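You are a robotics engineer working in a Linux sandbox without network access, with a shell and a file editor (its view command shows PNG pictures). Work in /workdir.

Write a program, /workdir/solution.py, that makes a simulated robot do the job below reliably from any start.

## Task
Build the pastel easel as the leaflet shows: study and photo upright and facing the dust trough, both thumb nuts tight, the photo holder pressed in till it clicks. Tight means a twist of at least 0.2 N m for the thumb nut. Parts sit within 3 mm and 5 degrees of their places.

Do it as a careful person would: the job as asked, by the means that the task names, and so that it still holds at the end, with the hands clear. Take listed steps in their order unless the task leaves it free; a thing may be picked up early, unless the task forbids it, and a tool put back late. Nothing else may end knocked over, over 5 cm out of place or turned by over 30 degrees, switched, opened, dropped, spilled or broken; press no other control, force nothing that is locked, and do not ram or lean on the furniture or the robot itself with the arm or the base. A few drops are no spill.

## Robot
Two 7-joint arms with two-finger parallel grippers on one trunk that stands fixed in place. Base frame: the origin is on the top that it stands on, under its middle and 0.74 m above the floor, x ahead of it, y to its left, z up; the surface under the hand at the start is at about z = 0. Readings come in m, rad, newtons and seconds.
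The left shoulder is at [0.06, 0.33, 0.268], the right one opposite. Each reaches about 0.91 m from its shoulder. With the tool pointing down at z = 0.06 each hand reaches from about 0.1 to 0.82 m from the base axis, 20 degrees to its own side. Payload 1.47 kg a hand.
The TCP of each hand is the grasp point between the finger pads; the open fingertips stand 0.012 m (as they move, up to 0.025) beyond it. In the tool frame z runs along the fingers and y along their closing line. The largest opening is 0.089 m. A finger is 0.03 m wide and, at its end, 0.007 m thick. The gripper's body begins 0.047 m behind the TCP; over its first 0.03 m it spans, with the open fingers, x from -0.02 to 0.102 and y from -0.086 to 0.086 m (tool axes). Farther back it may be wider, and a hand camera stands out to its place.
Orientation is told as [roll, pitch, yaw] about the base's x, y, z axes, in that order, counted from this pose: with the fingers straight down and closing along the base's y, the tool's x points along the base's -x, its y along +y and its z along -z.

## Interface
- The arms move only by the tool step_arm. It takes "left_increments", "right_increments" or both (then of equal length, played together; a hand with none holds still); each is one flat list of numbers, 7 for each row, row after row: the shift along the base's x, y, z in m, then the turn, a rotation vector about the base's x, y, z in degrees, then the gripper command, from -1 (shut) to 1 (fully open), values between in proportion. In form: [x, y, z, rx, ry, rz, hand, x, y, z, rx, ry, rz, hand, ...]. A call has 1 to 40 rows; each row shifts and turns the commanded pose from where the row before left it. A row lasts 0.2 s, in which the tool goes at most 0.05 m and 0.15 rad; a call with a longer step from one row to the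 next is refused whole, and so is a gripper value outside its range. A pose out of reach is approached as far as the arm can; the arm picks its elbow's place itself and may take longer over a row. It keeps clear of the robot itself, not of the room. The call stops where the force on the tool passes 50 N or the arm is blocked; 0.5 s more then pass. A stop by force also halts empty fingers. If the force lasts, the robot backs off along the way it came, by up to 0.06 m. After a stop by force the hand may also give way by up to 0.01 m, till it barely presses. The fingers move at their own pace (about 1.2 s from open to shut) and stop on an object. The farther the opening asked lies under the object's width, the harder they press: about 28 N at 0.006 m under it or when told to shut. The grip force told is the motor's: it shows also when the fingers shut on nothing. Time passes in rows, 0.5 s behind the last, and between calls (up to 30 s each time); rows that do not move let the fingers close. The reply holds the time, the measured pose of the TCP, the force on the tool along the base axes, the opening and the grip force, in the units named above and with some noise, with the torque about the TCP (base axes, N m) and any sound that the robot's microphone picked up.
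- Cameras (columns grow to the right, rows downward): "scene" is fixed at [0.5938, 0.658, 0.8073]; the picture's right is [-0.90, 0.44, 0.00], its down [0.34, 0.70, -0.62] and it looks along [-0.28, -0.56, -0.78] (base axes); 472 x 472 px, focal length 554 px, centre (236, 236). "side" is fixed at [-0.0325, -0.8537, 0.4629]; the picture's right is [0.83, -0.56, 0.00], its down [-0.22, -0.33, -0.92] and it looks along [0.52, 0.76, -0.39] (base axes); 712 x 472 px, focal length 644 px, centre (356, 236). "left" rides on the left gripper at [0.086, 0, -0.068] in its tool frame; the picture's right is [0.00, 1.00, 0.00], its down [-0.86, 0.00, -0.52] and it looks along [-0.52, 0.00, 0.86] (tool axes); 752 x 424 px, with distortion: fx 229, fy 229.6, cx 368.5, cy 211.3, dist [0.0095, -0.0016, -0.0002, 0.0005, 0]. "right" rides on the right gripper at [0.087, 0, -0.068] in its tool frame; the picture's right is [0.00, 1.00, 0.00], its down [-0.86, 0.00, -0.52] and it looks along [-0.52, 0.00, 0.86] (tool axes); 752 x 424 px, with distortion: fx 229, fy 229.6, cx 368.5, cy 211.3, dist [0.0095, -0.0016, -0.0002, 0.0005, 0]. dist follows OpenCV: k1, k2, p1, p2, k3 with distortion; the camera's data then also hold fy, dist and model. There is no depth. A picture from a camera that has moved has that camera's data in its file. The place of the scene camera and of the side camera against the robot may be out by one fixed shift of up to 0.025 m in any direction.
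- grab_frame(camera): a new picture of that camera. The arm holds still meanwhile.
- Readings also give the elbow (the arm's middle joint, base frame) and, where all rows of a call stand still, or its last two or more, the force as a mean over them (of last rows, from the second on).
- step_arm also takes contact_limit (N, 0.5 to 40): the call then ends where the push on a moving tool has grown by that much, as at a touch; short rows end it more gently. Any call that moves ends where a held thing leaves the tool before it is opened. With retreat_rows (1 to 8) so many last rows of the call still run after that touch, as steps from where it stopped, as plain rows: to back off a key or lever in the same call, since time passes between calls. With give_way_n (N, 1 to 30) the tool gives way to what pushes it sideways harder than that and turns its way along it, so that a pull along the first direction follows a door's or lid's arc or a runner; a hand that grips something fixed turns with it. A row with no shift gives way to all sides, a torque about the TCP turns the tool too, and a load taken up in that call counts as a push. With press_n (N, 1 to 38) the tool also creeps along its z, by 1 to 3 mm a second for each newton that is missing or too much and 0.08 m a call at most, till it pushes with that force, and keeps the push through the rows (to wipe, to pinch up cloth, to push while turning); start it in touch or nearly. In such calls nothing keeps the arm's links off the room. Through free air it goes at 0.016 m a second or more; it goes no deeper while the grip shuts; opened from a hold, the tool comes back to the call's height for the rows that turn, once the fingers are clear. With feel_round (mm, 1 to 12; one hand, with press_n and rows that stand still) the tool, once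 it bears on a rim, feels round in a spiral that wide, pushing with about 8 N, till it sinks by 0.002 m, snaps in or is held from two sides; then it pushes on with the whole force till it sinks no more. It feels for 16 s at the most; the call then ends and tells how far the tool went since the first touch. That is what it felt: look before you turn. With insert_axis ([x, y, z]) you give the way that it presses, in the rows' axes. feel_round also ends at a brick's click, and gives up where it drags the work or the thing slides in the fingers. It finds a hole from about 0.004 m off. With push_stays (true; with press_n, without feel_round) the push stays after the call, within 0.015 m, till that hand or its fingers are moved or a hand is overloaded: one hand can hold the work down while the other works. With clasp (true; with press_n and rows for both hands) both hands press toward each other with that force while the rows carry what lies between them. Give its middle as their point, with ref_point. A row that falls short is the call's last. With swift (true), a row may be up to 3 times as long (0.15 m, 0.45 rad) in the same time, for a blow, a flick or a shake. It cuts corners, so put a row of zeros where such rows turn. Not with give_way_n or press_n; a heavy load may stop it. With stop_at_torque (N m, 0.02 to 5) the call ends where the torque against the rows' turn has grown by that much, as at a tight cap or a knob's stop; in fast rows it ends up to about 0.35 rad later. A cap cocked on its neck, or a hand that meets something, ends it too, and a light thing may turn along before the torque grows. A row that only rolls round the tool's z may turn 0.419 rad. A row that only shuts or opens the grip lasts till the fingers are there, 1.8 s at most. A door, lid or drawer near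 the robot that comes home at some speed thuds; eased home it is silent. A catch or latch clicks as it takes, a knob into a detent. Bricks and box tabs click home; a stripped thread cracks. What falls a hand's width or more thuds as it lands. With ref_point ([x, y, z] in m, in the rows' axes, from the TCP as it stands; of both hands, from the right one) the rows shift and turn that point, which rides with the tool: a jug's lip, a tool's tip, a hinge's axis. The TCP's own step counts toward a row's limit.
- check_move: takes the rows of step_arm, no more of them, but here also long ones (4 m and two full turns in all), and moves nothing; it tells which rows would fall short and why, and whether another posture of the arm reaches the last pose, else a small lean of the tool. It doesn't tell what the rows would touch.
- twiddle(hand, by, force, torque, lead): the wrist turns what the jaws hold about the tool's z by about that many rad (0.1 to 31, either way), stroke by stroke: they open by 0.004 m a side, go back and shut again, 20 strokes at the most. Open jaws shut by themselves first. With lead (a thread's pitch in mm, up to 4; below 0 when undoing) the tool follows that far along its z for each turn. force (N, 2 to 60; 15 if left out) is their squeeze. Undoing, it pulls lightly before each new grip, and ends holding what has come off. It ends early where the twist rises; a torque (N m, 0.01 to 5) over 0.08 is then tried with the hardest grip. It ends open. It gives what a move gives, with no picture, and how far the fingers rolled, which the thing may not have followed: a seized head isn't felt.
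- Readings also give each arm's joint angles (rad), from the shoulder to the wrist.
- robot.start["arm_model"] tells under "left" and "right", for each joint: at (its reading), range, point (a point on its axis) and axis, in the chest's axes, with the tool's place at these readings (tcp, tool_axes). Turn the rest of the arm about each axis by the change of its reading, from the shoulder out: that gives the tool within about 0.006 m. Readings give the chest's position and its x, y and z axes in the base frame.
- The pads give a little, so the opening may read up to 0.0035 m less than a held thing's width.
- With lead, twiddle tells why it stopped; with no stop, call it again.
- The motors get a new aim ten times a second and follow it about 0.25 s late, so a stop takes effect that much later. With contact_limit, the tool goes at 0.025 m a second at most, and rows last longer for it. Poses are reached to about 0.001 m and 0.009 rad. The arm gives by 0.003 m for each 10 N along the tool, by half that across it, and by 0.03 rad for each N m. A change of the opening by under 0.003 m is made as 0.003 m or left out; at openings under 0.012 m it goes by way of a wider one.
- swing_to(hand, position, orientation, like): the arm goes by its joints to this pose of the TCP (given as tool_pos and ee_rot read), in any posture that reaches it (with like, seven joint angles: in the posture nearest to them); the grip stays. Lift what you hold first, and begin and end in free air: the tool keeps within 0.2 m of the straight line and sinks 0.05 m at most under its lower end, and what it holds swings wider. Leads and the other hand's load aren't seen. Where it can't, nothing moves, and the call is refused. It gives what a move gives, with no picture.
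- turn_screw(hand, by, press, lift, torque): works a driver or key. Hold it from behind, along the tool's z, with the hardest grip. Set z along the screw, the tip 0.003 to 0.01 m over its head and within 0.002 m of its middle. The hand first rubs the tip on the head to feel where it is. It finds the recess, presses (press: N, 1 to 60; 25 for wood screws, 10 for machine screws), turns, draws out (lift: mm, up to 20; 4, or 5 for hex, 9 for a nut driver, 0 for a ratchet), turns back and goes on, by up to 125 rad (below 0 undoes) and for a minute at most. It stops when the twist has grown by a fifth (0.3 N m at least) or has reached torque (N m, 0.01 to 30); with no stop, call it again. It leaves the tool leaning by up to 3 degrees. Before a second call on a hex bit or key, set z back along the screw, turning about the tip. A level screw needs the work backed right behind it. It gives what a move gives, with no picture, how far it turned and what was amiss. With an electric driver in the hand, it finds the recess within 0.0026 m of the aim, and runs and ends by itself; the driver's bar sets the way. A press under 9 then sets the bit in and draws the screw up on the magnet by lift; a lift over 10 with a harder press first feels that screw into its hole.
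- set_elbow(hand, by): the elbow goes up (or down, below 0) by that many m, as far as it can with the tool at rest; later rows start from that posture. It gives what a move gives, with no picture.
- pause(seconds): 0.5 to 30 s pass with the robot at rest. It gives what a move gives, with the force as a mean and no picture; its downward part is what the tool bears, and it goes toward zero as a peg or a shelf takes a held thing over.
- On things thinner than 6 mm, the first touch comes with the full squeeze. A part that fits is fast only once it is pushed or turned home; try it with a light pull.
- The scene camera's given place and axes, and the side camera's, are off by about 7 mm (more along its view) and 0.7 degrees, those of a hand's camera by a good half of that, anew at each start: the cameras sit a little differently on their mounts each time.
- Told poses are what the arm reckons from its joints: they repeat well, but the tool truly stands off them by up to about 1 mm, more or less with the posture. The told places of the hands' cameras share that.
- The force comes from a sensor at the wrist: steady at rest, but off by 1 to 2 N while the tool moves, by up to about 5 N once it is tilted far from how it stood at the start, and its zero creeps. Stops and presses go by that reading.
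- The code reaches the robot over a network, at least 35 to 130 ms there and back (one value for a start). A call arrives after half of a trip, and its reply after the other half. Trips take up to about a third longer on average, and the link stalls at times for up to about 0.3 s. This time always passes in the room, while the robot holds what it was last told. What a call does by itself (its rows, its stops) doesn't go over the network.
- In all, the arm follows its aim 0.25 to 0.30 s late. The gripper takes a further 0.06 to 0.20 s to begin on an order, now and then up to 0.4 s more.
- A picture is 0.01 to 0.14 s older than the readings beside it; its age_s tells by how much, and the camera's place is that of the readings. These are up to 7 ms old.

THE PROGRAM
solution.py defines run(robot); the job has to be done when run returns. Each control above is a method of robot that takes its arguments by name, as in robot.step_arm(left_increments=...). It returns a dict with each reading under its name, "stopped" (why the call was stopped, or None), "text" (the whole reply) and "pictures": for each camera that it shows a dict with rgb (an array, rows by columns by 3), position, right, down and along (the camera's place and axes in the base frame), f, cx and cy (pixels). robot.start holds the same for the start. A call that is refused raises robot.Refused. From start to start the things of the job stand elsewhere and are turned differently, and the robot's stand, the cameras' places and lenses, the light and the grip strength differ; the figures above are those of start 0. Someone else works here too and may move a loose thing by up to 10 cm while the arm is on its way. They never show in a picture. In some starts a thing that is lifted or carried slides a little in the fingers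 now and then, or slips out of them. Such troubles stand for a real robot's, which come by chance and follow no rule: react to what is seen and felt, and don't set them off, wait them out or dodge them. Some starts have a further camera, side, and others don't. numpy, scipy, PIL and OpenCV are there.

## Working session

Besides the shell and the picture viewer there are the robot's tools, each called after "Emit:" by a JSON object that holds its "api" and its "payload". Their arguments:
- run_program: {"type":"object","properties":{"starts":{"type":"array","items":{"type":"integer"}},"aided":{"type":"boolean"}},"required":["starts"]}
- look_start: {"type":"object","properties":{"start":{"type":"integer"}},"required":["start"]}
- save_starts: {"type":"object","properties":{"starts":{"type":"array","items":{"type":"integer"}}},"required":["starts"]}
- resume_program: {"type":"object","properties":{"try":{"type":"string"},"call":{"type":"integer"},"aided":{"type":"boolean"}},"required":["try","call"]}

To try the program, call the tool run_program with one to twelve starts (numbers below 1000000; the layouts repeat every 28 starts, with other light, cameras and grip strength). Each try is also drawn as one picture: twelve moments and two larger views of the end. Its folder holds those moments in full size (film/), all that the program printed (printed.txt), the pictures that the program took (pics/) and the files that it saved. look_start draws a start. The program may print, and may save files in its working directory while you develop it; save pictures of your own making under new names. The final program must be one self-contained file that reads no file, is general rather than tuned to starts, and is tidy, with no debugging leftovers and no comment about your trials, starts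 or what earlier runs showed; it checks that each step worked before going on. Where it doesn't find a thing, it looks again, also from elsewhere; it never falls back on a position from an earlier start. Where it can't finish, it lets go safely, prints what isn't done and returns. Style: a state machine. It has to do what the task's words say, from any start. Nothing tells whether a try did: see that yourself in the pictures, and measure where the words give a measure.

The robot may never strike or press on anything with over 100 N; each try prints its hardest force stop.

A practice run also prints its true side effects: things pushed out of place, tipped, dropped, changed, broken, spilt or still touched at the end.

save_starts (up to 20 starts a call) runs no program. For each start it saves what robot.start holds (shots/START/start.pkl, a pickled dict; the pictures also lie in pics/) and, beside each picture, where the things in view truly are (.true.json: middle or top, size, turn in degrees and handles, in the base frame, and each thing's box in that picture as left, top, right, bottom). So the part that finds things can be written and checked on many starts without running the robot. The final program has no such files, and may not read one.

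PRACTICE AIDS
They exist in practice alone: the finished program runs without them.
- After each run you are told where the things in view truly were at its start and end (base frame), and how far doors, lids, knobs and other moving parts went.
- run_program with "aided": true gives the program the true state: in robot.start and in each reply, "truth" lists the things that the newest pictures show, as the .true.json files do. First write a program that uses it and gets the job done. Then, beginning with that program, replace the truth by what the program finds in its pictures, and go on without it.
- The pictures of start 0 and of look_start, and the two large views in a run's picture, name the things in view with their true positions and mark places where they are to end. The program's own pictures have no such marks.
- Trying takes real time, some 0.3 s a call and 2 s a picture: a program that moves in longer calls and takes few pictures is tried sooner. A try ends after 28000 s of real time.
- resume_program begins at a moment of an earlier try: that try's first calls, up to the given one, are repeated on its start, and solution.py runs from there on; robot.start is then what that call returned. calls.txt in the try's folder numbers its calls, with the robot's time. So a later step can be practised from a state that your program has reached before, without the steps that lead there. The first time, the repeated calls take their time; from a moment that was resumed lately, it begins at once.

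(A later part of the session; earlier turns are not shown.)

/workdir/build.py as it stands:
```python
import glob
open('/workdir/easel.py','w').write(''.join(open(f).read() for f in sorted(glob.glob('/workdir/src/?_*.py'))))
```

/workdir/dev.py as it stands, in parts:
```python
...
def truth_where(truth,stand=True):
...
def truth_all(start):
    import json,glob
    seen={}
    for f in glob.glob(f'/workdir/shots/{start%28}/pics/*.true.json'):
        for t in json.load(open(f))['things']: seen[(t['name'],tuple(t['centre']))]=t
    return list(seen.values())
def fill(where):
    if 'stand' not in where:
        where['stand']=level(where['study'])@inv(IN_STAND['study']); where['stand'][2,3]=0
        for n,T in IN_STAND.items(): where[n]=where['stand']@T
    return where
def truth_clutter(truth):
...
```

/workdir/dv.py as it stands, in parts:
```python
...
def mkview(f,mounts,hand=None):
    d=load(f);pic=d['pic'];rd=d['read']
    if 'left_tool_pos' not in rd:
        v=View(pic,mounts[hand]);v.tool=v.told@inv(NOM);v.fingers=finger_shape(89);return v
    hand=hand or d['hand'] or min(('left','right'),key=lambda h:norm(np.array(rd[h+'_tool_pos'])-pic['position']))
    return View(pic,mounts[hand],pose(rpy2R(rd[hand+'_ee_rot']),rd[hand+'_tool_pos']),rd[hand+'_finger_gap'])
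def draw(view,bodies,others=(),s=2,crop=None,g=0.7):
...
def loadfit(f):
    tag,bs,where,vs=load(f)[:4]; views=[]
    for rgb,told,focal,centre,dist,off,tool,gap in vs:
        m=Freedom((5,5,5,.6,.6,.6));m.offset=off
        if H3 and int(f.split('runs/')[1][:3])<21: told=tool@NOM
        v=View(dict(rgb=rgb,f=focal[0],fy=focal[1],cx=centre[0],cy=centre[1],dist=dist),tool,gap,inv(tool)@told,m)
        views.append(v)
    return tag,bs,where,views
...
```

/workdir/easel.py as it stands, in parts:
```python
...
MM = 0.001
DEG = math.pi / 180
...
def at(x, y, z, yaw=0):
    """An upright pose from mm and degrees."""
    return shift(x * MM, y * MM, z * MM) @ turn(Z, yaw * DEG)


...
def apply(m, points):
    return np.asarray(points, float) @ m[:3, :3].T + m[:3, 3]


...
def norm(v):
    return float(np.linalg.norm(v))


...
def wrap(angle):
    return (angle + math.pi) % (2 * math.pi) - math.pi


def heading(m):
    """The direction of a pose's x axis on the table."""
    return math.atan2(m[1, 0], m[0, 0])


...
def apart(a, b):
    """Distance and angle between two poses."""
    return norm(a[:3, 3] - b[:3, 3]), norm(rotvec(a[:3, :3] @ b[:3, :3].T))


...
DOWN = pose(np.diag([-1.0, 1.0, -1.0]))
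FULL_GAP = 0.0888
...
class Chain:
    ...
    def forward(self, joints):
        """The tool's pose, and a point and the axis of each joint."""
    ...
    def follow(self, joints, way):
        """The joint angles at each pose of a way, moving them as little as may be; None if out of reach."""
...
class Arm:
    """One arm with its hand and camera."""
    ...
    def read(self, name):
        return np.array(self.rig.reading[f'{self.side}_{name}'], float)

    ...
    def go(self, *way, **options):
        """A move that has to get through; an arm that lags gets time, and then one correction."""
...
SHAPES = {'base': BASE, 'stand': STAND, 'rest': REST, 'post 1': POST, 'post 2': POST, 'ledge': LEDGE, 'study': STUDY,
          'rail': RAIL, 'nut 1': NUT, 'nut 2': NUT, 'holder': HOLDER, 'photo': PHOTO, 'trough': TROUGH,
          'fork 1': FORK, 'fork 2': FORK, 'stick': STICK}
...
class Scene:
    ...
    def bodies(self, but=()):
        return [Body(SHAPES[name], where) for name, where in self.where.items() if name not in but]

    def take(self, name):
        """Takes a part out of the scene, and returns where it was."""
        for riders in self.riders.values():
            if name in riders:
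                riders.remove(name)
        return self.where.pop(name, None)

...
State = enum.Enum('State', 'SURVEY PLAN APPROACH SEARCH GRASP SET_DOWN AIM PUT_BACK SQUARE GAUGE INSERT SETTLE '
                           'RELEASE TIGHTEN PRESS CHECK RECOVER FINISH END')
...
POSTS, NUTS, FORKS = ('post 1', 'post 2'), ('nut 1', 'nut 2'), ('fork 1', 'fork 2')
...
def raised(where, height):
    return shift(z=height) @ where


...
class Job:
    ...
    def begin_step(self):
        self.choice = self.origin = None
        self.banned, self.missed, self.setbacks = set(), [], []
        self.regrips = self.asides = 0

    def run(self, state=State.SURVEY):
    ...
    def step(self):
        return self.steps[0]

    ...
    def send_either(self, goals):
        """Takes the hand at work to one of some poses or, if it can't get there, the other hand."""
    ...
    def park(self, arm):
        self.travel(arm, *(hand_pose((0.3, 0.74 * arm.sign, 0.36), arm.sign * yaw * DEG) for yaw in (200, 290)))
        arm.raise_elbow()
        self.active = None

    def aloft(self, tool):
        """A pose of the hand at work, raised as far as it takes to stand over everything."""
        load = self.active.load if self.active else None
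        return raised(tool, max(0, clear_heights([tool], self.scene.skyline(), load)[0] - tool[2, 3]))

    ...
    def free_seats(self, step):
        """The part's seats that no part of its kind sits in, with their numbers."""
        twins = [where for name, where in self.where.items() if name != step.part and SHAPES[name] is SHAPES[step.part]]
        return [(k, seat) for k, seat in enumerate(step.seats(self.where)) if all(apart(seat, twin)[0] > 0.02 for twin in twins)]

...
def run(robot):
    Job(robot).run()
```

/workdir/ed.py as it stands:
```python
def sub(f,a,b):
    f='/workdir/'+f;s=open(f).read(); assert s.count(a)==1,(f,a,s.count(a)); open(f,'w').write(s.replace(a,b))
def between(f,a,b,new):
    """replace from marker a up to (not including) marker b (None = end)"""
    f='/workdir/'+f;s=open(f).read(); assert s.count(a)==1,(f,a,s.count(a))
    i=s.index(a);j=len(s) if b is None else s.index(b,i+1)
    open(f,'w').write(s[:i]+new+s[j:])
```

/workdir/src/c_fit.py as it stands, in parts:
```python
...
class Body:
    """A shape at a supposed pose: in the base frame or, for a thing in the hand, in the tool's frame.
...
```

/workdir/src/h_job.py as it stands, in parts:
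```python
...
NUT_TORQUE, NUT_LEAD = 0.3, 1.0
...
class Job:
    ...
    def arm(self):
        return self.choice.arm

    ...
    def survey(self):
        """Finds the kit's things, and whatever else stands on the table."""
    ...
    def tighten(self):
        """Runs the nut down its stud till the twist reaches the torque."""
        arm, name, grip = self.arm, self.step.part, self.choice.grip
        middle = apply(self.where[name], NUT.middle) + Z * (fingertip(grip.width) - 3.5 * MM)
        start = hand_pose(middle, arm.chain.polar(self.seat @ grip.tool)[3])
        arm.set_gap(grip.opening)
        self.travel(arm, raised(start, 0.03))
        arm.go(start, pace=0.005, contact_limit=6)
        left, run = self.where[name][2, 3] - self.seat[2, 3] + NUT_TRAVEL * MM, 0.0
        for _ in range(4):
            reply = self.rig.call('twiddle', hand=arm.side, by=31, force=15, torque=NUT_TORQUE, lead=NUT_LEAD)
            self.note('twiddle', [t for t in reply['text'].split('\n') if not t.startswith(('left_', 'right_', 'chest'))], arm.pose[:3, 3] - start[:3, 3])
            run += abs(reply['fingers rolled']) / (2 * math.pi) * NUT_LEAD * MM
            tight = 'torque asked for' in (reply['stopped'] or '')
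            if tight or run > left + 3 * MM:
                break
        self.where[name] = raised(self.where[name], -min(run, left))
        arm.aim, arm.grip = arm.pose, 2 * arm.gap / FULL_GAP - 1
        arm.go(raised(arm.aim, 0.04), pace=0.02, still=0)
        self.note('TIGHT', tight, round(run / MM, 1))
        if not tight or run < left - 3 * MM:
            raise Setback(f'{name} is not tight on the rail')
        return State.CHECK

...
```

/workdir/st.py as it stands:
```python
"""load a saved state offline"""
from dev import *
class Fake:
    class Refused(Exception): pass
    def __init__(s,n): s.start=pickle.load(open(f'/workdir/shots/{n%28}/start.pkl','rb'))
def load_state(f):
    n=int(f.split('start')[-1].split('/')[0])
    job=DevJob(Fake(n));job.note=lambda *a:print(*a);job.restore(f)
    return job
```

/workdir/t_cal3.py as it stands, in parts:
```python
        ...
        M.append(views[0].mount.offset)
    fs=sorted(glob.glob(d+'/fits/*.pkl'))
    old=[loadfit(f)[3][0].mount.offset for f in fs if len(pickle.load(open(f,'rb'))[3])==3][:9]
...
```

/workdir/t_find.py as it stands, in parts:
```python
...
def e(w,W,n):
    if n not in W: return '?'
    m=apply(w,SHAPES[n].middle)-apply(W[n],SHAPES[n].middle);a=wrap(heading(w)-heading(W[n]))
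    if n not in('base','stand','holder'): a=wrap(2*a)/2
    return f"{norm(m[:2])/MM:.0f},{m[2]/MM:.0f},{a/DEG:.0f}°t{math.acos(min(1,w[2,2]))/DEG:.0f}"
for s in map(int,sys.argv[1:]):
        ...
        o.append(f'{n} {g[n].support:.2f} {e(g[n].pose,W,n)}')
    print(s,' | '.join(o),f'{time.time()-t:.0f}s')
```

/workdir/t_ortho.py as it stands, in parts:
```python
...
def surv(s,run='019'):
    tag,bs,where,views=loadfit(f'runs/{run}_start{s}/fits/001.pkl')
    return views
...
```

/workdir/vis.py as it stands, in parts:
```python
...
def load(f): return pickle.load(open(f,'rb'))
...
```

```bash
cd /workdir && grep -h "twiddle" runs/020_start13/log.txt | head -4; cat runs/020_start13/printed.txt | head; cat why2.py t_cal.py; ls runs/020_start21 runs/020_start21/fits | head -40
```

```text
[567] twiddle ['time_s: 567.1', 'fingers rolled: 18.151', 'strokes: 7'] [-0.001 -0.002 -0.001]
[630] twiddle ['time_s: 630.1', 'fingers rolled: 15.708', 'strokes: 6'] [-0.001 -0.001 -0.002]
[666] twiddle ['time_s: 665.8', 'fingers rolled: 4.049', 'strokes: 4', 'stopped: the twist at the wrist rose to the torque asked for'] [-0.    -0.001 -0.003]
[687] twiddle ['time_s: 687.4', 'fingers rolled: 0.017', 'strokes: 2', 'stopped: the twist at the wrist rose to the torque asked for'] [-0.001 -0.001 -0.   ]
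The easel is built.
"""why2.py RUN:START:CALL  - why the planner finds no way"""
import sys,glob
from st import *
def gaps(scene,hand,poses,but):
    names=[n for n in scene.where if n not in but]+['trunk','colL','colR']
    g={n:min(distance_between(hand,p,*s,0.02) for p in poses) for n,s in zip(names,scene.solids(but))}
    pts=np.concatenate([apply(p,hand.coarse) for p in poses])
    g['table']=pts[:,2].min();g['clut']=(pts[:,2]-scene.clutter[cells(pts)])[scene.clutter[cells(pts)]>0].min(initial=1)
    return ' '.join(f'{n}:{v*1000:.0f}' for n,v in g.items() if v<0.008 and(n!='table' or v<0.001))
def state(a):
    r,s,c=a.split(':');f=glob.glob(f'runs/{r}_start{s}/states/{int(c):04d}_*')[0];job=load_state(f)
    for arm in job.rig.arms:
        q=arm.joints;ok=None
        start=arm.pose
        for arc in arm.chain.arcs(start,arm.aim):
            p=arm.chain.follow(q,arc)
            if p and (ok is None or arm.chain.cramp(p[-1])<arm.chain.cramp(ok)): ok=p[-1]
        job.rig.reading=dict(job.rig.reading);job.rig.reading[f'{arm.side}_joint angles']=ok
    return job
def explain(job,step,part,n=12):
    sc=job.scene;sky=sc.skyline();k=0
    for i,grip in enumerate(step.grips):
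        hand,pick=hand_shape(round(grip.opening/MM)),job.where[part]@grip.tool
        if pick[2,2]>-0.4: continue
        k+=1
        if k>n: break
        c=sc.crowding(hand,straight(raised(pick,0.2),pick),[part])
        print(i,'pick',round(c,1),gaps(sc,hand,straight(raised(pick,0.2),pick),[part]))
        if c==math.inf: continue
        for j,seat in job.free_seats(step)[:int(os.environ.get('NS',2))]:
            way=way_in(step,grip,seat);o=[]
            for arm in job.rig.arms:
                fetch=next(routes(arm,arm.aim,arm.joints,pick,sky),None)
                carry=fetch and next(routes(arm,pick,fetch[1],way[0],sky,Load(part,inv(grip.tool))),None)
                enter=carry and arm.chain.follow(carry[1],way)
                o.append('nofetch' if not fetch else 'nocarry' if not carry else 'noenter' if not enter else ' '.join(f'{arm.chain.cramp(j):.1f}/{sc.forearm_crowding(arm.chain.forearm(j)):.1f}' for j in (fetch[1],carry[1],enter[-1])))
            print('   seat',j,gaps(sc,hand,way,[part]),o)
if __name__=='__main__':
  for a in sys.argv[1:]:
    job=state(a);part=job.step.part
    print('---',a,part,'base',fmt(job.where['base']),'part',fmt(job.where[part]))
    explain(job,job.step,part)
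    if os.environ.get('ASIDE'):
        m=apply(job.where[part],SHAPES[part].middle)
        print('patches',[p.round(2) for p in itertools.islice(job.scene.free_patches(SHAPES[part].radius,m),3)])
        a=job.step_aside();print('spots',[x[:2,3].round(2) for x in a.seats(0)])
        if os.environ['ASIDE']=='2': explain(job,a,part,60)
from dv import *
import easel,glob,re,pickle
def calviews(d):
    """the last two 3-view base fits before the first PLAN"""
    ns=[int(m[1]) for m in re.finditer(r'fit (\d+) \n       base    sup [\d.]+ n +\d+ \[',open(d+'/log.txt').read().split('== PLAN')[0])][-2:]
    for n in ns:
        tag,bs,where,views=loadfit(f'{d}/fits/{n:03d}.pkl');m=Freedom((5,5,5,.6,.6,.6))
        for v in views: v.mount=m
        b=level(bs[0][0]);b[2,3]=0
        yield views,b,[Body(SHAPES[k],w) for k,w in where.items() if k!='base']
def cal(views,b,others,tips=None,reps=1):
    views[0].mount.offset=np.zeros(6)
    body=loose(BASE,b,(8,8,0.3,0.05,0.05,2))
    fit([body],views,others,(14,14,12,10,8,6,5,4,3,2,2,2),calibrate=True)
    if tips:
        easel.FINGERTIPS=tips;t=[Body(tips,np.eye(4),held=True) for _ in range(reps)]
        return body,t
    return body
if __name__=='__main__':
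    R=[]
    for d in sorted(glob.glob('runs/020_start*')):
        for views,b,others in calviews(d):
            body=cal(views,b,others)
            sh=easel.FINGERTIPS
            # each finger on its own: shift in x,y,z
            o=[]
            t=Body(sh,np.eye(4),Freedom((3,3,3,.01,.01,.01)),held=True)
            fit([t],views,(),(8,8,6,4,3,2,2,2,2))
            R.append(fo(t.freedoms[0].offset)[:3])
            print(d[-7:],f'{body.support:.2f} {t.support:.2f}',R[-1],fo(views[0].mount.offset))
    print(np.mean(R,0),np.std(R,0))
runs/020_start21:
calls.txt
film
film.png
fits
log.txt
pics
printed.txt
solution.py
states

runs/020_start21/fits:
001.pkl
004.pkl
005.pkl
013.pkl
014.pkl
015.pkl
016.pkl
017.pkl
018.pkl
019.pkl
020.pkl
021.pkl
022.pkl
023.pkl
024.pkl
025.pkl
026.pkl
027.pkl
028.pkl
029.pkl
030.pkl
031.pkl
032.pkl
033.pkl
034.pkl
035.pkl
036.pkl
037.pkl
```

```bash
cd /workdir && python - <<'E'
from ed import *
sub('src/h_job.py',"""            run += abs(reply['fingers rolled']) / (2 * math.pi) * NUT_LEAD * MM
""","""            rolled = sum(map(float, re.findall(r'fingers rolled: -?([\\d.]+)', reply['text'])))
            run += rolled / (2 * math.pi) * NUT_LEAD * MM
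""")
E
python build.py
cat > t_surv.py <<'E'
"""replay the survey of stored runs with the present code; t_surv.py RUN start..."""
from dev import *
from dv import loadfit,load
from st import Fake
import glob,re
def stored(d):
    head=open(d+'/log.txt').read().split('== PLAN')[0]
    fs=sorted(glob.glob(d+'/fits/*.pkl'));sv=None;cal=[]
    last=max([int(x) for x in re.findall(r'fit (\d+)',head)])
    for f in fs:
        if int(f[-7:-4])>last: break
        tag,bs,where,views=loadfit(f)
        if tag==['survey']: sv=views;cal=[]
        elif tag==['base'] and len(views)<=3: cal.append(views)
    return sv,cal
def e(w,W,n):
    if n not in W: return '?'
    m=apply(w,SHAPES[n].middle)-apply(W[n],SHAPES[n].middle);a=wrap(heading(w)-heading(W[n]))
    if n not in('base','stand','holder'): a=wrap(2*a)/2
    return f"{norm(m[:2])/MM:.0f},{m[2]/MM:.0f},{a/DEG:.0f}°t{math.acos(min(1,w[2,2]))/DEG:.0f}"
class J(Job):
    def note(s,*a): pass
    def show(s,*a): pass
    def found(s,name,bodies,views): s.out[name]=bodies[name]
    def sweep(s): return s.sv
    def look_round(s,arm,p,h): return s.cal[arm.side]
def replay(run,s):
    d=f'runs/{run}_start{s}';job=J(Fake(s));job.out={};sv,cal=stored(d)
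    cut=next(k for k in range(1,len(sv)) if sv[k].tool[1,3]<0.01)
    for k,v in enumerate(sv): v.mount=job.rig.arms[k>=cut].mount
    job.sv=sv;job.cal=dict(right=cal[0],left=cal[1])
    for a in job.rig.arms:
        for v in job.cal[a.side]: v.mount=a.mount
    try: job.survey()
    except Setback as x: print('SETBACK',x)
    return job
if __name__=='__main__':
  for s in map(int,sys.argv[2:]):
    t=time.time();job=replay(sys.argv[1],s);T=truth_all(s);W=fill(truth_where(T))
    print(s,' | '.join(f"{n} {b.support:.2f}{'' if b.seen else ' NOTSEEN'} {e(b.pose,W,n)}" for n,b in job.out.items()),f'{time.time()-t:.0f}s',flush=True)
    pickle.dump((job.where,job.scene.clutter,job.scene.bare),open(f'tmp/surv{s}.pkl','wb'))
E
(python t_surv.py 020 12 13 14 15 16 17 > tmp/s1.txt 2>&1 & python t_surv.py 020 18 19 20 21 22 24 > tmp/s2.txt 2>&1; wait); cat tmp/s1.txt tmp/s2.txt
```

```text
12 base 0.57 3,0,-0°t0 | stand 0.77 0,0,0°t0 | stick 0.69 1,-0,0°t0 | trough 0.63 0,-0,0°t0 | rail 0.74 1,-0,0°t0 | ledge 0.78 0,-0,0°t0 | rest 0.72 ? | holder 0.76 1,-0,0°t90 22s
13 base 0.70 0,0,0°t0 | stand 0.77 2,0,0°t0 | stick 0.80 0,-0,-1°t0 | trough 0.62 1,-0,1°t0 | rail 0.84 1,-0,-1°t0 | ledge 0.84 1,-0,-1°t0 | rest 0.73 32,0,-1°t0 | holder 0.76 0,-0,0°t90 23s
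14 base 0.78 1,-0,-0°t0 | stand 0.83 1,0,0°t0 | stick 0.77 1,-0,-1°t0 | trough 0.78 1,0,-1°t0 | rail 0.86 1,-0,-1°t0 | ledge 0.82 0,-0,-1°t0 | rest 0.31 NOTSEEN ? | holder 0.83 0,-0,-1°t90 23s
15 base 0.76 1,-0,-0°t0 | stand 0.83 1,-0,-0°t0 | stick 0.84 1,-0,-0°t0 | trough 0.71 0,-0,0°t0 | rail 0.87 1,-0,-0°t0 | ledge 0.79 0,-0,0°t0 | rest 0.87 1,-0,-0°t0 | holder 0.81 1,-0,1°t90 22s
16 base 0.56 5,-0,-0°t0 | stand 0.73 3,0,-0°t0 | stick 0.85 0,-0,-0°t0 | trough 0.83 1,0,-0°t0 | rail 0.82 1,0,-0°t0 | ledge 0.84 1,-0,-0°t0 | rest 0.84 1,-0,-0°t0 | holder 0.62 11,0,-179°t90 20s
17 base 0.66 3,-0,0°t0 | stand 0.78 2,-0,-0°t0 | stick 0.80 0,-0,0°t0 | trough 0.62 1,-0,-1°t0 | rail 0.82 0,0,0°t0 | ledge 0.84 1,-1,-0°t4 | rest 0.83 1,-0,0°t0 | holder 0.80 1,-0,1°t90 19s
18 base 0.67 1,-0,-1°t0 | stand 0.76 1,0,-0°t0 | stick 0.80 1,-0,0°t0 | trough 0.81 0,0,0°t0 | rail 0.81 1,-0,0°t0 | ledge 0.76 1,-3,0°t0 | rest 0.69 ? | holder 0.75 1,-0,-2°t90 22s
19 base 0.78 1,-0,1°t0 | stand 0.83 1,0,0°t0 | stick 0.73 0,-0,-0°t0 | trough 0.73 1,0,-0°t0 | rail 0.80 0,-0,-0°t0 | ledge 0.81 0,-0,-0°t0 | rest 0.26 NOTSEEN ? | holder 0.79 0,-0,-0°t90 22s
20 base 0.73 1,-0,1°t0 | stand 0.84 0,0,-0°t0 | stick 0.66 2,-0,1°t0 | trough 0.73 1,0,1°t0 | rail 0.74 1,0,1°t0 | ledge 0.73 1,-0,1°t0 | rest 0.65 ? | holder 0.79 1,-0,-0°t90 23s
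21 base 0.60 3,-0,0°t0 | stand 0.82 2,-0,0°t0 | stick 0.85 1,-0,0°t0 | trough 0.82 0,0,0°t0 | rail 0.87 1,0,0°t0 | ledge 0.86 1,-1,-1°t6 | rest 0.79 1,-0,0°t0 | holder 0.81 1,-0,2°t90 23s
22 base 0.56 1,-0,0°t0 | stand 0.73 1,-0,0°t0 | stick 0.87 1,-0,-0°t0 | trough 0.75 0,-0,-0°t0 | rail 0.85 1,-0,-0°t0 | ledge 0.87 0,-0,-0°t0 | rest 0.71 11,-0,-0°t0 | holder 0.77 0,-0,0°t90 20s
24 base 0.65 1,-0,0°t0 | stand 0.75 0,0,1°t0 | stick 0.79 2,-0,-1°t0 | trough 0.80 1,0,-1°t0 | rail 0.80 1,0,0°t0 | ledge 0.74 1,-0,0°t0 | rest 0.84 ? | holder 0.81 1,-0,1°t90 20s
```

```bash
cd /workdir && cat > dry.py <<'E'
"""kinematic dry run: dry.py START[:x,y,yaw of holder] ...  (uses tmp/survN.pkl when there)"""
from dev import *
from st import Fake
import types
class B:
    seen=True;gone=False
    def __init__(s,p=None,shape=None): s.pose=p;s.shape=shape
def put(arm,q,p):
    r=arm.rig.reading;r[arm.side+'_joint angles']=q;r[arm.side+'_tool_pos']=p[:3,3].copy()
    r[arm.side+'_ee_rot']=Rotation.from_matrix((p@DOWN)[:3,:3]).as_euler('xyz')
def fine(a,way):
    out=[]
    for b in way:
        d,t=apart(a,b);n=1+int(max(d/0.03,t/0.15));out+=[between(a,b,(k+1)/n) for k in range(n)];a=b
    return out
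def move(arm,*way,**k):
    if way:
        q=arm.chain.follow(arm.joints,fine(arm.aim,way))
        if not q: return 'unreachable'
        arm.rig.job.rows+=len(arm.rows(way,k.get('pace',0.045),1))+3
        put(arm,q[-1],way[-1]);arm.aim=way[-1]
    c=arm.rig.job.choice
    arm.rig.reading[arm.side+'_finger_gap']=max((arm.grip+1)/2*FULL_GAP,c.grip.width if c and arm.grip==-1 else 0)
def raise_elbow(arm):
    q=arm.joints
    if abs(q[4])<0.3: return
    for _ in range(60):
        tool,pts,ax=arm.chain.forward(q);J=np.vstack([np.cross(ax,tool[:3,3]-pts).T,ax.T]);n=np.linalg.svd(J)[2][-1]*0.04
        h=[arm.chain.forward(q+s*n)[1][3,2] for s in(-1,0,1)]
        if np.argmax(h)==1: break
        r=arm.chain.follow(q+n*(np.argmax(h)-1),[arm.aim])
        if not r: break
        q=r[0]
    put(arm,q,arm.aim)
Arm.move=move;Arm.raise_elbow=raise_elbow;Arm.look=lambda a:None
Arm.can_follow=lambda a,way:bool(a.chain.follow(a.joints,fine(a.aim,way)))
class Dry(Job):
    rows=0
    def note(s,*a):
        if a[0]=='plan': s.out.append(f"{a[1].replace(' ','')}{'' if s.step.depth else '>'}:{a[2]:.1f}{a[3][0]}{a[4]}")
        elif a[0] in('SETBACK','UNWIND','BANNED'): s.out.append('['+' '.join(map(str,a))+']')
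    def enter(s,st): pass
    def miss(s,t): pass
    def inspect(s,views): return False
    def refine(s,bodies,*a,**k): return {n:B() for n in bodies}
    def has_slid(s,v): return False
    def held(s,v): return B(s.arm.load.where)
    def lower(s,line,h,pace,limit):
        s.active.go(raised(line,max(h,0)));s.rig.clicked=True;return max(h,0)
    def search(s): return State.PLAN
    def tighten(s):
        s.where[s.step.part]=raised(s.where[s.step.part],-7*MM);return State.CHECK
    def check(s):
        frame=s.where['base']@at(0,15,320)
        s.send_either([s.aloft(frame@at(0,0,0,yaw)@DOWN) for yaw in(90,50,130)])
        s.steps.pop(0);s.begin_step();return State.PLAN if s.steps else State.FINISH
    def report(s): s.out.append('DONE' if not s.steps else 'FAILED '+s.step.part)
def make(n):
    job=Dry(Fake(n));job.rig.job=job;job.out=[];job.surveyed=True;job.rig.reading=dict(job.rig.reading);t=truth_all(n)
    if os.path.exists(f'tmp/surv{n}.pkl'):
        w,job.scene.clutter,job.scene.bare=pickle.load(open(f'tmp/surv{n}.pkl','rb'));job.where.update(w)
        W=truth_where(t)
        if 'holder' in W: job.where['holder']=W['holder']
    else:
        job.where.update(fill(truth_where(t)));job.scene.clutter=truth_clutter(t)
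        job.scene.bare[35:95,45:155]=True
    job.park(job.rig.right);job.park(job.rig.left)
    return job
def skip_to(job,part):
    while job.step.part!=part:
        s=job.steps.pop(0);seat=job.free_seats(s)[0][1];job.scene.take(s.part);job.where[s.part]=raised(seat,-7*MM*(s.part in NUTS));job.built.append(s.part)
if __name__=='__main__':
    for a in sys.argv[1:]:
        t0=time.time();job=make(int(a))
        if os.environ.get('ONLY'): skip_to(job,os.environ['ONLY']);job.steps[:]=job.steps[:1];job.out.append(str(job.where[job.step.part][:2,3].round(2)))
        job.run(State.PLAN)
        print(a,' '.join(job.out),f'rows {job.rows} {time.time()-t0:.0f}s',flush=True)
E
python - <<'E'
from ed import *
sub('t_surv.py',"job.cal=dict(right=cal[0],left=cal[1])","job.cal=dict(right=cal[0],left=cal[-1])")
E
(python t_surv.py 019 0 1 2 3 4 5 > tmp/s1.txt 2>&1 & python t_surv.py 019 6 7 8 10 11 > tmp/s2.txt 2>&1; wait); cat tmp/s1.txt tmp/s2.txt | cut -c1-260; grep -n "fit" runs/019_start0/log.txt | head -5
```

```text
0 base 0.60 2,-0,-0°t0 | stand 0.81 1,0,-0°t0 | stick 0.82 1,-0,-0°t0 | trough 0.82 1,-0,-0°t0 | rail 0.83 1,-0,-0°t0 | ledge 0.82 1,-0,-0°t0 | rest 0.25 NOTSEEN 473,0,-18°t0 | holder 0.81 1,-0,-0°t90 19s
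1 base 0.73 1,-0,-0°t0 | stand 0.79 3,0,-0°t0 | stick 0.76 1,-0,0°t0 | trough 0.71 1,0,0°t0 | rail 0.76 1,-0,0°t0 | ledge 0.71 0,-0,0°t0 | rest 0.53 8,0,0°t0 | holder 0.77 1,0,-0°t90 20s
2 base 0.65 4,-0,-1°t0 | stand 0.80 1,0,-0°t0 | stick 0.75 1,-0,-1°t0 | trough 0.73 1,0,-1°t0 | rail 0.82 1,-0,-1°t0 | ledge 0.85 0,-0,-1°t0 | rest 0.38 NOTSEEN 475,0,-5°t0 | holder 0.84 0,-0,-0°t90 21s
3 base 0.56 2,-0,-1°t0 | stand 0.73 1,0,0°t0 | stick 0.80 1,0,-0°t0 | trough 0.64 1,0,-1°t2 | rail 0.81 0,0,-0°t0 | ledge 0.79 0,-0,-0°t0 | rest 0.82 1,-0,-0°t0 | holder 0.73 0,-0,1°t90 20s
4 base 0.56 5,-0,-0°t0 | stand 0.82 1,0,-0°t0 | stick 0.74 0,-0,-0°t0 | trough 0.58 1,0,-0°t6 | rail 0.73 0,-0,-0°t0 | ledge 0.66 1,-0,0°t0 | rest 0.80 0,-0,-0°t0 | holder 0.78 1,-0,-0°t90 20s
5 base 0.58 3,-0,-1°t0 | stand 0.80 0,0,1°t0 | stick 0.80 2,-0,-1°t0 | trough 0.78 1,0,-1°t0 | rail 0.87 0,-0,-1°t0 | ledge 0.83 1,-0,-1°t0 | rest 0.29 NOTSEEN 259,-0,25°t0 | holder 0.81 1,-0,-0°t90 19s
6 base 0.70 2,0,-0°t0 | stand 0.81 2,0,-0°t0 | stick 0.78 1,-0,0°t0 | trough 0.67 0,0,0°t0 | rail 0.79 0,-0,0°t0 | ledge 0.75 1,-0,0°t0 | rest 0.78 ? | holder 0.85 0,-0,0°t90 20s
7 base 0.75 2,0,-1°t0 | stand 0.84 2,0,-0°t0 | stick 0.79 1,-0,-0°t0 | trough 0.78 1,0,-0°t0 | rail 0.84 0,0,-0°t0 | ledge 0.83 0,-1,-0°t7 | rest 0.68 12,0,-0°t0 | holder 0.81 1,0,-0°t90 20s
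8 base 0.70 0,-0,0°t0 | stand 0.87 0,0,0°t0 | stick 0.76 2,-0,1°t0 | trough 0.66 1,0,1°t0 | rail 0.80 1,0,1°t0 | ledge 0.73 1,-0,1°t0 | rest 0.29 NOTSEEN ? | holder 0.80 1,0,0°t90 21s
10 base 0.56 2,-0,0°t0 | stand 0.84 1,0,0°t0 | stick 0.71 0,-0,-0°t0 | trough 0.65 0,0,-0°t0 | rail 0.75 1,-0,-0°t0 | ledge 0.70 0,-1,1°t8 | rest 0.73 ? | holder 0.85 1,-0,0°t90 20s
11 base 0.60 4,0,-0°t0 | stand 0.85 1,0,-1°t0 | stick 0.81 1,0,-1°t0 | trough 0.84 0,0,-1°t0 | rail 0.87 0,0,-1°t0 | ledge 0.84 1,0,-1°t0 | rest 0.28 NOTSEEN 39,-0,-88°t0 | holder 0.86 0,0,-1°t90 20s
1:[76]   fit 1
2:[93]   fit 2 
4:[121]   fit 3 
```

```bash
cd /workdir && (python dry.py 0 1 2 3 4 5 6 7 8 9 10 11 12 13 > tmp/s1.txt 2>&1 & python dry.py 14 15 16 17 18 19 20 21 22 23 24 25 26 27 > tmp/s2.txt 2>&1; wait); cat tmp/s1.txt tmp/s2.txt | cut -c1-420
```

```text
0 post1:0.2l0 [SETBACK APPROACH the post 1 is not where it was] post1:0.1l0 [SETBACK APPROACH the post 1 is not where it was] post1:0.1l0 [SETBACK APPROACH the post 1 is not where it was] post1:0.1l0 [SETBACK APPROACH the post 1 is not where it was] post1:0.1l0 [SETBACK APPROACH the post 1 is not where it was] post1:0.1l0 [SETBACK APPROACH the post 1 is not where it was] post1:0.1l0 [SETBACK APPROACH the post 1 is no
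1 post1:0.3l0 [SETBACK APPROACH the post 1 is not where it was] post1:0.2l0 [SETBACK APPROACH the post 1 is not where it was] post1:0.2l0 [SETBACK APPROACH the post 1 is not where it was] post1:0.2l0 [SETBACK APPROACH the post 1 is not where it was] post1:0.2l0 [SETBACK APPROACH the post 1 is not where it was] post1:0.2l0 [SETBACK APPROACH the post 1 is not where it was] post1:0.2l0 [SETBACK APPROACH the post 1 is no
2 post1:0.2l0 [SETBACK APPROACH the post 1 is not where it was] post1:0.1l0 [SETBACK APPROACH the post 1 is not where it was] post1:0.1l0 [SETBACK APPROACH the post 1 is not where it was] post1:0.1l0 [SETBACK APPROACH the post 1 is not where it was] post1:0.1l0 [SETBACK APPROACH the post 1 is not where it was] post1:0.1l0 [SETBACK APPROACH the post 1 is not where it was] post1:0.1l0 [SETBACK APPROACH the post 1 is no
3 post1:0.2l0 [SETBACK APPROACH the post 1 is not where it was] post1:0.2l0 [SETBACK APPROACH the post 1 is not where it was] post1:0.2l0 [SETBACK APPROACH the post 1 is not where it was] post1:0.2l0 [SETBACK APPROACH the post 1 is not where it was] post1:0.2l0 [SETBACK APPROACH the post 1 is not where it was] post1:0.2l0 [SETBACK APPROACH the post 1 is not where it was] post1:0.2l0 [SETBACK APPROACH the post 1 is no
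4 post1:0.2l0 [SETBACK APPROACH the post 1 is not where it was] post1:0.1l0 [SETBACK APPROACH the post 1 is not where it was] post1:0.1l0 [SETBACK APPROACH the post 1 is not where it was] post1:0.1l0 [SETBACK APPROACH the post 1 is not where it was] post1:0.1l0 [SETBACK APPROACH the post 1 is not where it was] post1:0.1l0 [SETBACK APPROACH the post 1 is not where it was] post1:0.1l0 [SETBACK APPROACH the post 1 is no
5 post1:1.3l2 [SETBACK APPROACH the post 1 is not where it was] post1:1.2l2 [SETBACK APPROACH the post 1 is not where it was] post1:1.2l2 [SETBACK APPROACH the post 1 is not where it was] post1:1.2l2 [SETBACK APPROACH the post 1 is not where it was] post1:1.2l2 [SETBACK APPROACH the post 1 is not where it was] post1:1.2l2 [SETBACK APPROACH the post 1 is not where it was] post1:1.2l2 [SETBACK APPROACH the post 1 is no
6 post1:0.3l0 [SETBACK APPROACH the post 1 is not where it was] post1:0.1l0 [SETBACK APPROACH the post 1 is not where it was] post1:0.1l0 [SETBACK APPROACH the post 1 is not where it was] post1:0.1l0 [SETBACK APPROACH the post 1 is not where it was] post1:0.1l0 [SETBACK APPROACH the post 1 is not where it was] post1:0.1l0 [SETBACK APPROACH the post 1 is not where it was] post1:0.2l0 [SETBACK APPROACH the post 1 is no
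7 post1:0.1l0 [SETBACK APPROACH the post 1 is not where it was] post1:0.1l0 [SETBACK APPROACH the post 1 is not where it was] post1:0.1l0 [SETBACK APPROACH the post 1 is not where it was] post1:0.1l0 [SETBACK APPROACH the post 1 is not where it was] post1:0.1l0 [SETBACK APPROACH the post 1 is not where it was] post1:0.1l0 [SETBACK APPROACH the post 1 is not where it was] post1:0.1l0 [SETBACK APPROACH the post 1 is no
8 post1:0.2l0 [SETBACK APPROACH the post 1 is not where it was] post1:0.1l0 [SETBACK APPROACH the post 1 is not where it was] post1:0.1l0 [SETBACK APPROACH the post 1 is not where it was] post1:0.1l0 [SETBACK APPROACH the post 1 is not where it was] post1:0.1l0 [SETBACK APPROACH the post 1 is not where it was] post1:0.1l0 [SETBACK APPROACH the post 1 is not where it was] post1:0.1l0 [SETBACK APPROACH the post 1 is no
9 post1:0.2l0 [SETBACK APPROACH the post 1 is not where it was] post1:0.1l0 [SETBACK APPROACH the post 1 is not where it was] post1:0.1l0 [SETBACK APPROACH the post 1 is not where it was] post1:0.1l0 [SETBACK APPROACH the post 1 is not where it was] post1:0.1l0 [SETBACK APPROACH the post 1 is not where it was] post1:0.1l0 [SETBACK APPROACH the post 1 is not where it was] post1:0.1l0 [SETBACK APPROACH the post 1 is no
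10 post1:0.2l0 [SETBACK APPROACH the post 1 is not where it was] post1:0.1l0 [SETBACK APPROACH the post 1 is not where it was] post1:0.1l0 [SETBACK APPROACH the post 1 is not where it was] post1:0.1l0 [SETBACK APPROACH the post 1 is not where it was] post1:0.1l0 [SETBACK APPROACH the post 1 is not where it was] post1:0.1l0 [SETBACK APPROACH the post 1 is not where it was] post1:0.1l0 [SETBACK APPROACH the post 1 is n
11 post1:0.2l0 [SETBACK APPROACH the post 1 is not where it was] post1:0.1l0 [SETBACK APPROACH the post 1 is not where it was] post1:0.1l0 [SETBACK APPROACH the post 1 is not where it was] post1:0.1l0 [SETBACK APPROACH the post 1 is not where it was] post1:0.1l0 [SETBACK APPROACH the post 1 is not where it was] post1:0.1l0 [SETBACK APPROACH the post 1 is not where it was] post1:0.1l0 [SETBACK APPROACH the post 1 is n
12 post1:0.3l0 [SETBACK APPROACH the post 1 is not where it was] post1:0.2l0 [SETBACK APPROACH the post 1 is not where it was] post1:0.2l0 [SETBACK APPROACH the post 1 is not where it was] post1:0.2l0 [SETBACK APPROACH the post 1 is not where it was] post1:0.2l0 [SETBACK APPROACH the post 1 is not where it was] post1:0.2l0 [SETBACK APPROACH the post 1 is not where it was] post1:0.2l0 [SETBACK APPROACH the post 1 is n
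13 post1:0.1l0 [SETBACK APPROACH the post 1 is not where it was] post1:0.1l0 [SETBACK APPROACH the post 1 is not where it was] post1:0.1l0 [SETBACK APPROACH the post 1 is not where it was] post1:0.1l0 [SETBACK APPROACH the post 1 is not where it was] post1:0.1l0 [SETBACK APPROACH the post 1 is not where it was] post1:0.1l0 [SETBACK APPROACH the post 1 is not where it was] post1:0.1l0 [SETBACK APPROACH the post 1 is n
14 post1:0.1l0 [SETBACK APPROACH the post 1 is not where it was] post1:0.1l0 [SETBACK APPROACH the post 1 is not where it was] post1:0.1l0 [SETBACK APPROACH the post 1 is not where it was] post1:0.1l0 [SETBACK APPROACH the post 1 is not where it was] post1:0.1l0 [SETBACK APPROACH the post 1 is not where it was] post1:0.1l0 [SETBACK APPROACH the post 1 is not where it was] post1:0.1l0 [SETBACK APPROACH the post 1 is n
15 post1:0.1l0 [SETBACK APPROACH the post 1 is not where it was] post1:0.1l0 [SETBACK APPROACH the post 1 is not where it was] post1:0.1l0 [SETBACK APPROACH the post 1 is not where it was] post1:0.1l0 [SETBACK APPROACH the post 1 is not where it was] post1:0.1l0 [SETBACK APPROACH the post 1 is not where it was] post1:0.1l0 [SETBACK APPROACH the post 1 is not where it was] post1:0.1l0 [SETBACK APPROACH the post 1 is n
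16 post1:0.2l0 [SETBACK APPROACH the post 1 is not where it was] post1:0.2l0 [SETBACK APPROACH the post 1 is not where it was] post1:0.2l0 [SETBACK APPROACH the post 1 is not where it was] post1:0.2l0 [SETBACK APPROACH the post 1 is not where it was] post1:0.2l0 [SETBACK APPROACH the post 1 is not where it was] post1:0.2l0 [SETBACK APPROACH the post 1 is not where it was] post1:0.2l0 [SETBACK APPROACH the post 1 is n
17 post1:0.2l0 [SETBACK APPROACH the post 1 is not where it was] post1:0.1l0 [SETBACK APPROACH the post 1 is not where it was] post1:0.1l0 [SETBACK APPROACH the post 1 is not where it was] post1:0.1l0 [SETBACK APPROACH the post 1 is not where it was] post1:0.1l0 [SETBACK APPROACH the post 1 is not where it was] post1:0.1l0 [SETBACK APPROACH the post 1 is not where it was] post1:0.1l0 [SETBACK APPROACH the post 1 is n
18 post1:0.2l0 [SETBACK APPROACH the post 1 is not where it was] post1:0.1l0 [SETBACK APPROACH the post 1 is not where it was] post1:0.1l0 [SETBACK APPROACH the post 1 is not where it was] post1:0.1l0 [SETBACK APPROACH the post 1 is not where it was] post1:0.1l0 [SETBACK APPROACH the post 1 is not where it was] post1:0.1l0 [SETBACK APPROACH the post 1 is not where it was] post1:0.1l0 [SETBACK APPROACH the post 1 is n
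19 post1:0.2l0 [SETBACK APPROACH the post 1 is not where it was] post1:0.1l0 [SETBACK APPROACH the post 1 is not where it was] post1:0.1l0 [SETBACK APPROACH the post 1 is not where it was] post1:0.1l0 [SETBACK APPROACH the post 1 is not where it was] post1:0.1l0 [SETBACK APPROACH the post 1 is not where it was] post1:0.1l0 [SETBACK APPROACH the post 1 is not where it was] post1:0.1l0 [SETBACK APPROACH the post 1 is n
20 post1:0.2l0 [SETBACK APPROACH the post 1 is not where it was] post1:0.1l0 [SETBACK APPROACH the post 1 is not where it was] post1:0.1l0 [SETBACK APPROACH the post 1 is not where it was] post1:0.1l0 [SETBACK APPROACH the post 1 is not where it was] post1:0.1l0 [SETBACK APPROACH the post 1 is not where it was] post1:0.1l0 [SETBACK APPROACH the post 1 is not where it was] post1:0.1l0 [SETBACK APPROACH the post 1 is n
21 post1:0.1l0 [SETBACK APPROACH the post 1 is not where it was] post1:0.1l0 [SETBACK APPROACH the post 1 is not where it was] post1:0.1l0 [SETBACK APPROACH the post 1 is not where it was] post1:0.1l0 [SETBACK APPROACH the post 1 is not where it was] post1:0.1l0 [SETBACK APPROACH the post 1 is not where it was] post1:0.1l0 [SETBACK APPROACH the post 1 is not where it was] post1:0.1l0 [SETBACK APPROACH the post 1 is n
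22 post1:0.1l0 [SETBACK APPROACH the post 1 is not where it was] post1:0.1l0 [SETBACK APPROACH the post 1 is not where it was] post1:0.1l0 [SETBACK APPROACH the post 1 is not where it was] post1:0.1l0 [SETBACK APPROACH the post 1 is not where it was] post1:0.1l0 [SETBACK APPROACH the post 1 is not where it was] post1:0.1l0 [SETBACK APPROACH the post 1 is not where it was] post1:0.1l0 [SETBACK APPROACH the post 1 is n
23 post1:0.2l0 [SETBACK APPROACH the post 1 is not where it was] post1:0.1l0 [SETBACK APPROACH the post 1 is not where it was] post1:0.1l0 [SETBACK APPROACH the post 1 is not where it was] post1:0.1l0 [SETBACK APPROACH the post 1 is not where it was] post1:0.1l0 [SETBACK APPROACH the post 1 is not where it was] post1:0.1l0 [SETBACK APPROACH the post 1 is not where it was] post1:0.1l0 [SETBACK APPROACH the post 1 is n
24 post1:0.2l0 [SETBACK APPROACH the post 1 is not where it was] post1:0.1l0 [SETBACK APPROACH the post 1 is not where it was] post1:0.1l0 [SETBACK APPROACH the post 1 is not where it was] post1:0.1l0 [SETBACK APPROACH the post 1 is not where it was] post1:0.1l0 [SETBACK APPROACH the post 1 is not where it was] post1:0.1l0 [SETBACK APPROACH the post 1 is not where it was] post1:0.1l0 [SETBACK APPROACH the post 1 is n
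25 post1:0.3l0 [SETBACK APPROACH the post 1 is not where it was] post1:0.2l0 [SETBACK APPROACH the post 1 is not where it was] post1:0.2l0 [SETBACK APPROACH the post 1 is not where it was] post1:0.2l0 [SETBACK APPROACH the post 1 is not where it was] post1:0.2l0 [SETBACK APPROACH the post 1 is not where it was] post1:0.2l0 [SETBACK APPROACH the post 1 is not where it was] post1:0.2l0 [SETBACK APPROACH the post 1 is n
26 post1:0.1l0 [SETBACK APPROACH the post 1 is not where it was] post1:0.1l0 [SETBACK APPROACH the post 1 is not where it was] post1:0.1l0 [SETBACK APPROACH the post 1 is not where it was] post1:0.1l0 [SETBACK APPROACH the post 1 is not where it was] post1:0.1l0 [SETBACK APPROACH the post 1 is not where it was] post1:0.1l0 [SETBACK APPROACH the post 1 is not where it was] post1:0.1l0 [SETBACK APPROACH the post 1 is n
27 post1:0.3l0 [SETBACK APPROACH the post 1 is not where it was] post1:0.2l0 [SETBACK APPROACH the post 1 is not where it was] post1:0.2l0 [SETBACK APPROACH the post 1 is not where it was] post1:0.2l0 [SETBACK APPROACH the post 1 is not where it was] post1:0.2l0 [SETBACK APPROACH the post 1 is not where it was] post1:0.2l0 [SETBACK APPROACH the post 1 is not where it was] post1:0.2l0 [SETBACK APPROACH the post 1 is n
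```

```bash
cd /workdir && python - <<'E'
from ed import *
sub('dry.py',"Arm.move=move;","Body.seen=True;Body.gone=False\nArm.move=move;")
sub('dry.py',"""s.out.append(f"{a[1].replace(' ','')}{'' if s.step.depth else '>'}:{a[2]:.1f}{a[3][0]}{a[4]}")""","""s.out+=[f"{a[1].replace(' ','')}{'' if s.step.depth else '>'}:{a[2]:.1f}{a[3][0]}{a[4]}"]*bool(a[2]>2 or a[1]=='holder' or os.environ.get('ALL'))""")
sub('dry.py',"s.out.append('['+' '.join(map(str,a))+']')","s.out.append('['+s.step.part+' '+' '.join(map(str,a)).replace('SETBACK ','').replace('there is ','')+']')")
sub('dry.py',"print(a,' '.join(job.out),","print(a,' '.join(job.out)[:300],job.out[-1],")
E
(python dry.py 0 1 2 3 4 5 6 7 8 9 10 11 12 13 > tmp/s1.txt 2>&1 & python dry.py 14 15 16 17 18 19 20 21 22 23 24 25 26 27 > tmp/s2.txt 2>&1; wait); cat tmp/s1.txt tmp/s2.txt | cut -c1-330
```

```text
0 holder>:0.3l0 holder:2.6l2 trough:2.6r12 DONE DONE rows 2644 8s
1 holder:2.8l2 trough:2.6r12 DONE DONE rows 2509 5s
2 nut1:3.0l5 nut2:2.0l11 holder:1.0l1 trough:2.6r12 DONE DONE rows 2534 7s
3 holder:2.5l2 trough:5.1r4 DONE DONE rows 2572 6s
4 ledge:3.9r0 holder>:0.2l15 holder:1.4l2 trough:3.1r12 DONE DONE rows 2673 9s
5 holder:1.5l3 trough:2.6r1 DONE DONE rows 2573 6s
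6 holder:1.6l2 trough:2.6r12 DONE DONE rows 2499 6s
7 holder:7.7l2 trough:2.6r0 stick:2.4r0 DONE DONE rows 2642 8s
8 holder:2.9l1 [holder BANNED] holder:7.4r1 [holder UNWIND] trough:3.1r4 stick:9.4r0 DONE DONE rows 2801 9s
9 holder>:0.3l30 holder:1.8l3 trough:3.0r1 DONE DONE rows 2635 8s
10 holder>:0.2l0 holder:1.7l3 trough:2.6r12 DONE DONE rows 2663 8s
11 holder:1.6l3 photo:3.9l1 trough:2.6r1 DONE DONE rows 2551 6s
12 holder:3.4l1 [holder UNWIND] [holder UNWIND] [holder CHECK no way to the pose] [holder RECOVER unreachable] [holder RECOVER unreachable] [holder RECOVER unreachable] [holder RECOVER unreachable] [holder RECOVER unreachable] [holder RECOVER unreachable] [holder RECOVER unreachable] [holder RECOVER un FAILED holder rows 1746 3s
13 holder:7.0l1 trough:4.8r0 DONE DONE rows 2546 9s
14 holder:2.4l3 trough:2.6r0 DONE DONE rows 2615 5s
15 holder:3.0l2 trough:2.7r12 DONE DONE rows 2663 5s
16 nut1:2.7l14 [holder PLAN no way to hold the holder] [holder PLAN no way to hold the holder] [holder PLAN no way to hold the holder] [holder PLAN no way to hold the holder] [holder PLAN no way to hold the holder] [holder PLAN no way to hold the holder] [holder PLAN no way to hold the holder] [holder  FAILED holder rows 1527 25
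17 nut1:2.2l0 holder>:0.2l45 holder:2.2r3 [holder BANNED] holder:4.5l3 trough:4.6r12 DONE DONE rows 2857 11s
18 holder:1.2l1 trough:2.6r1 DONE DONE rows 2603 6s
19 holder:3.4l1 trough:3.1r0 DONE DONE rows 2520 5s
20 [ledge BANNED] ledge:2.5r1 rail:3.6r0 holder:1.5l2 trough:5.6r4 stick:5.2r1 [stick UNWIND] DONE DONE rows 2729 7s
21 study:2.4l1 holder>:1.0l1 holder:2.4l2 trough:2.6r12 DONE DONE rows 2747 8s
22 holder:2.0l3 [holder BANNED] holder:1.8l3 trough:3.0r12 DONE DONE rows 2564 6s
23 holder>:0.2l0 holder:1.9r3 [holder BANNED] holder:2.0r2 trough:2.6r12 DONE DONE rows 2801 8s
24 rail:6.4l1 holder>:4.0l44 [holder BANNED] holder>:3.9l54 holder:1.5l3 trough:2.9r1 DONE DONE rows 2636 9s
25 holder>:0.1l30 holder:1.5l3 trough:2.5r1 DONE DONE rows 2575 7s
26 holder>:2.1l32 holder>:3.1l48 [holder BANNED] holder>:3.0l54 [holder BANNED] holder>:3.0l42 [holder UNWIND] holder:1.1r1 trough:4.8l12 fork2:2.5l7 DONE DONE rows 2822 17s
27 holder:1.6l2 trough:2.6r12 DONE DONE rows 2567 6s
```

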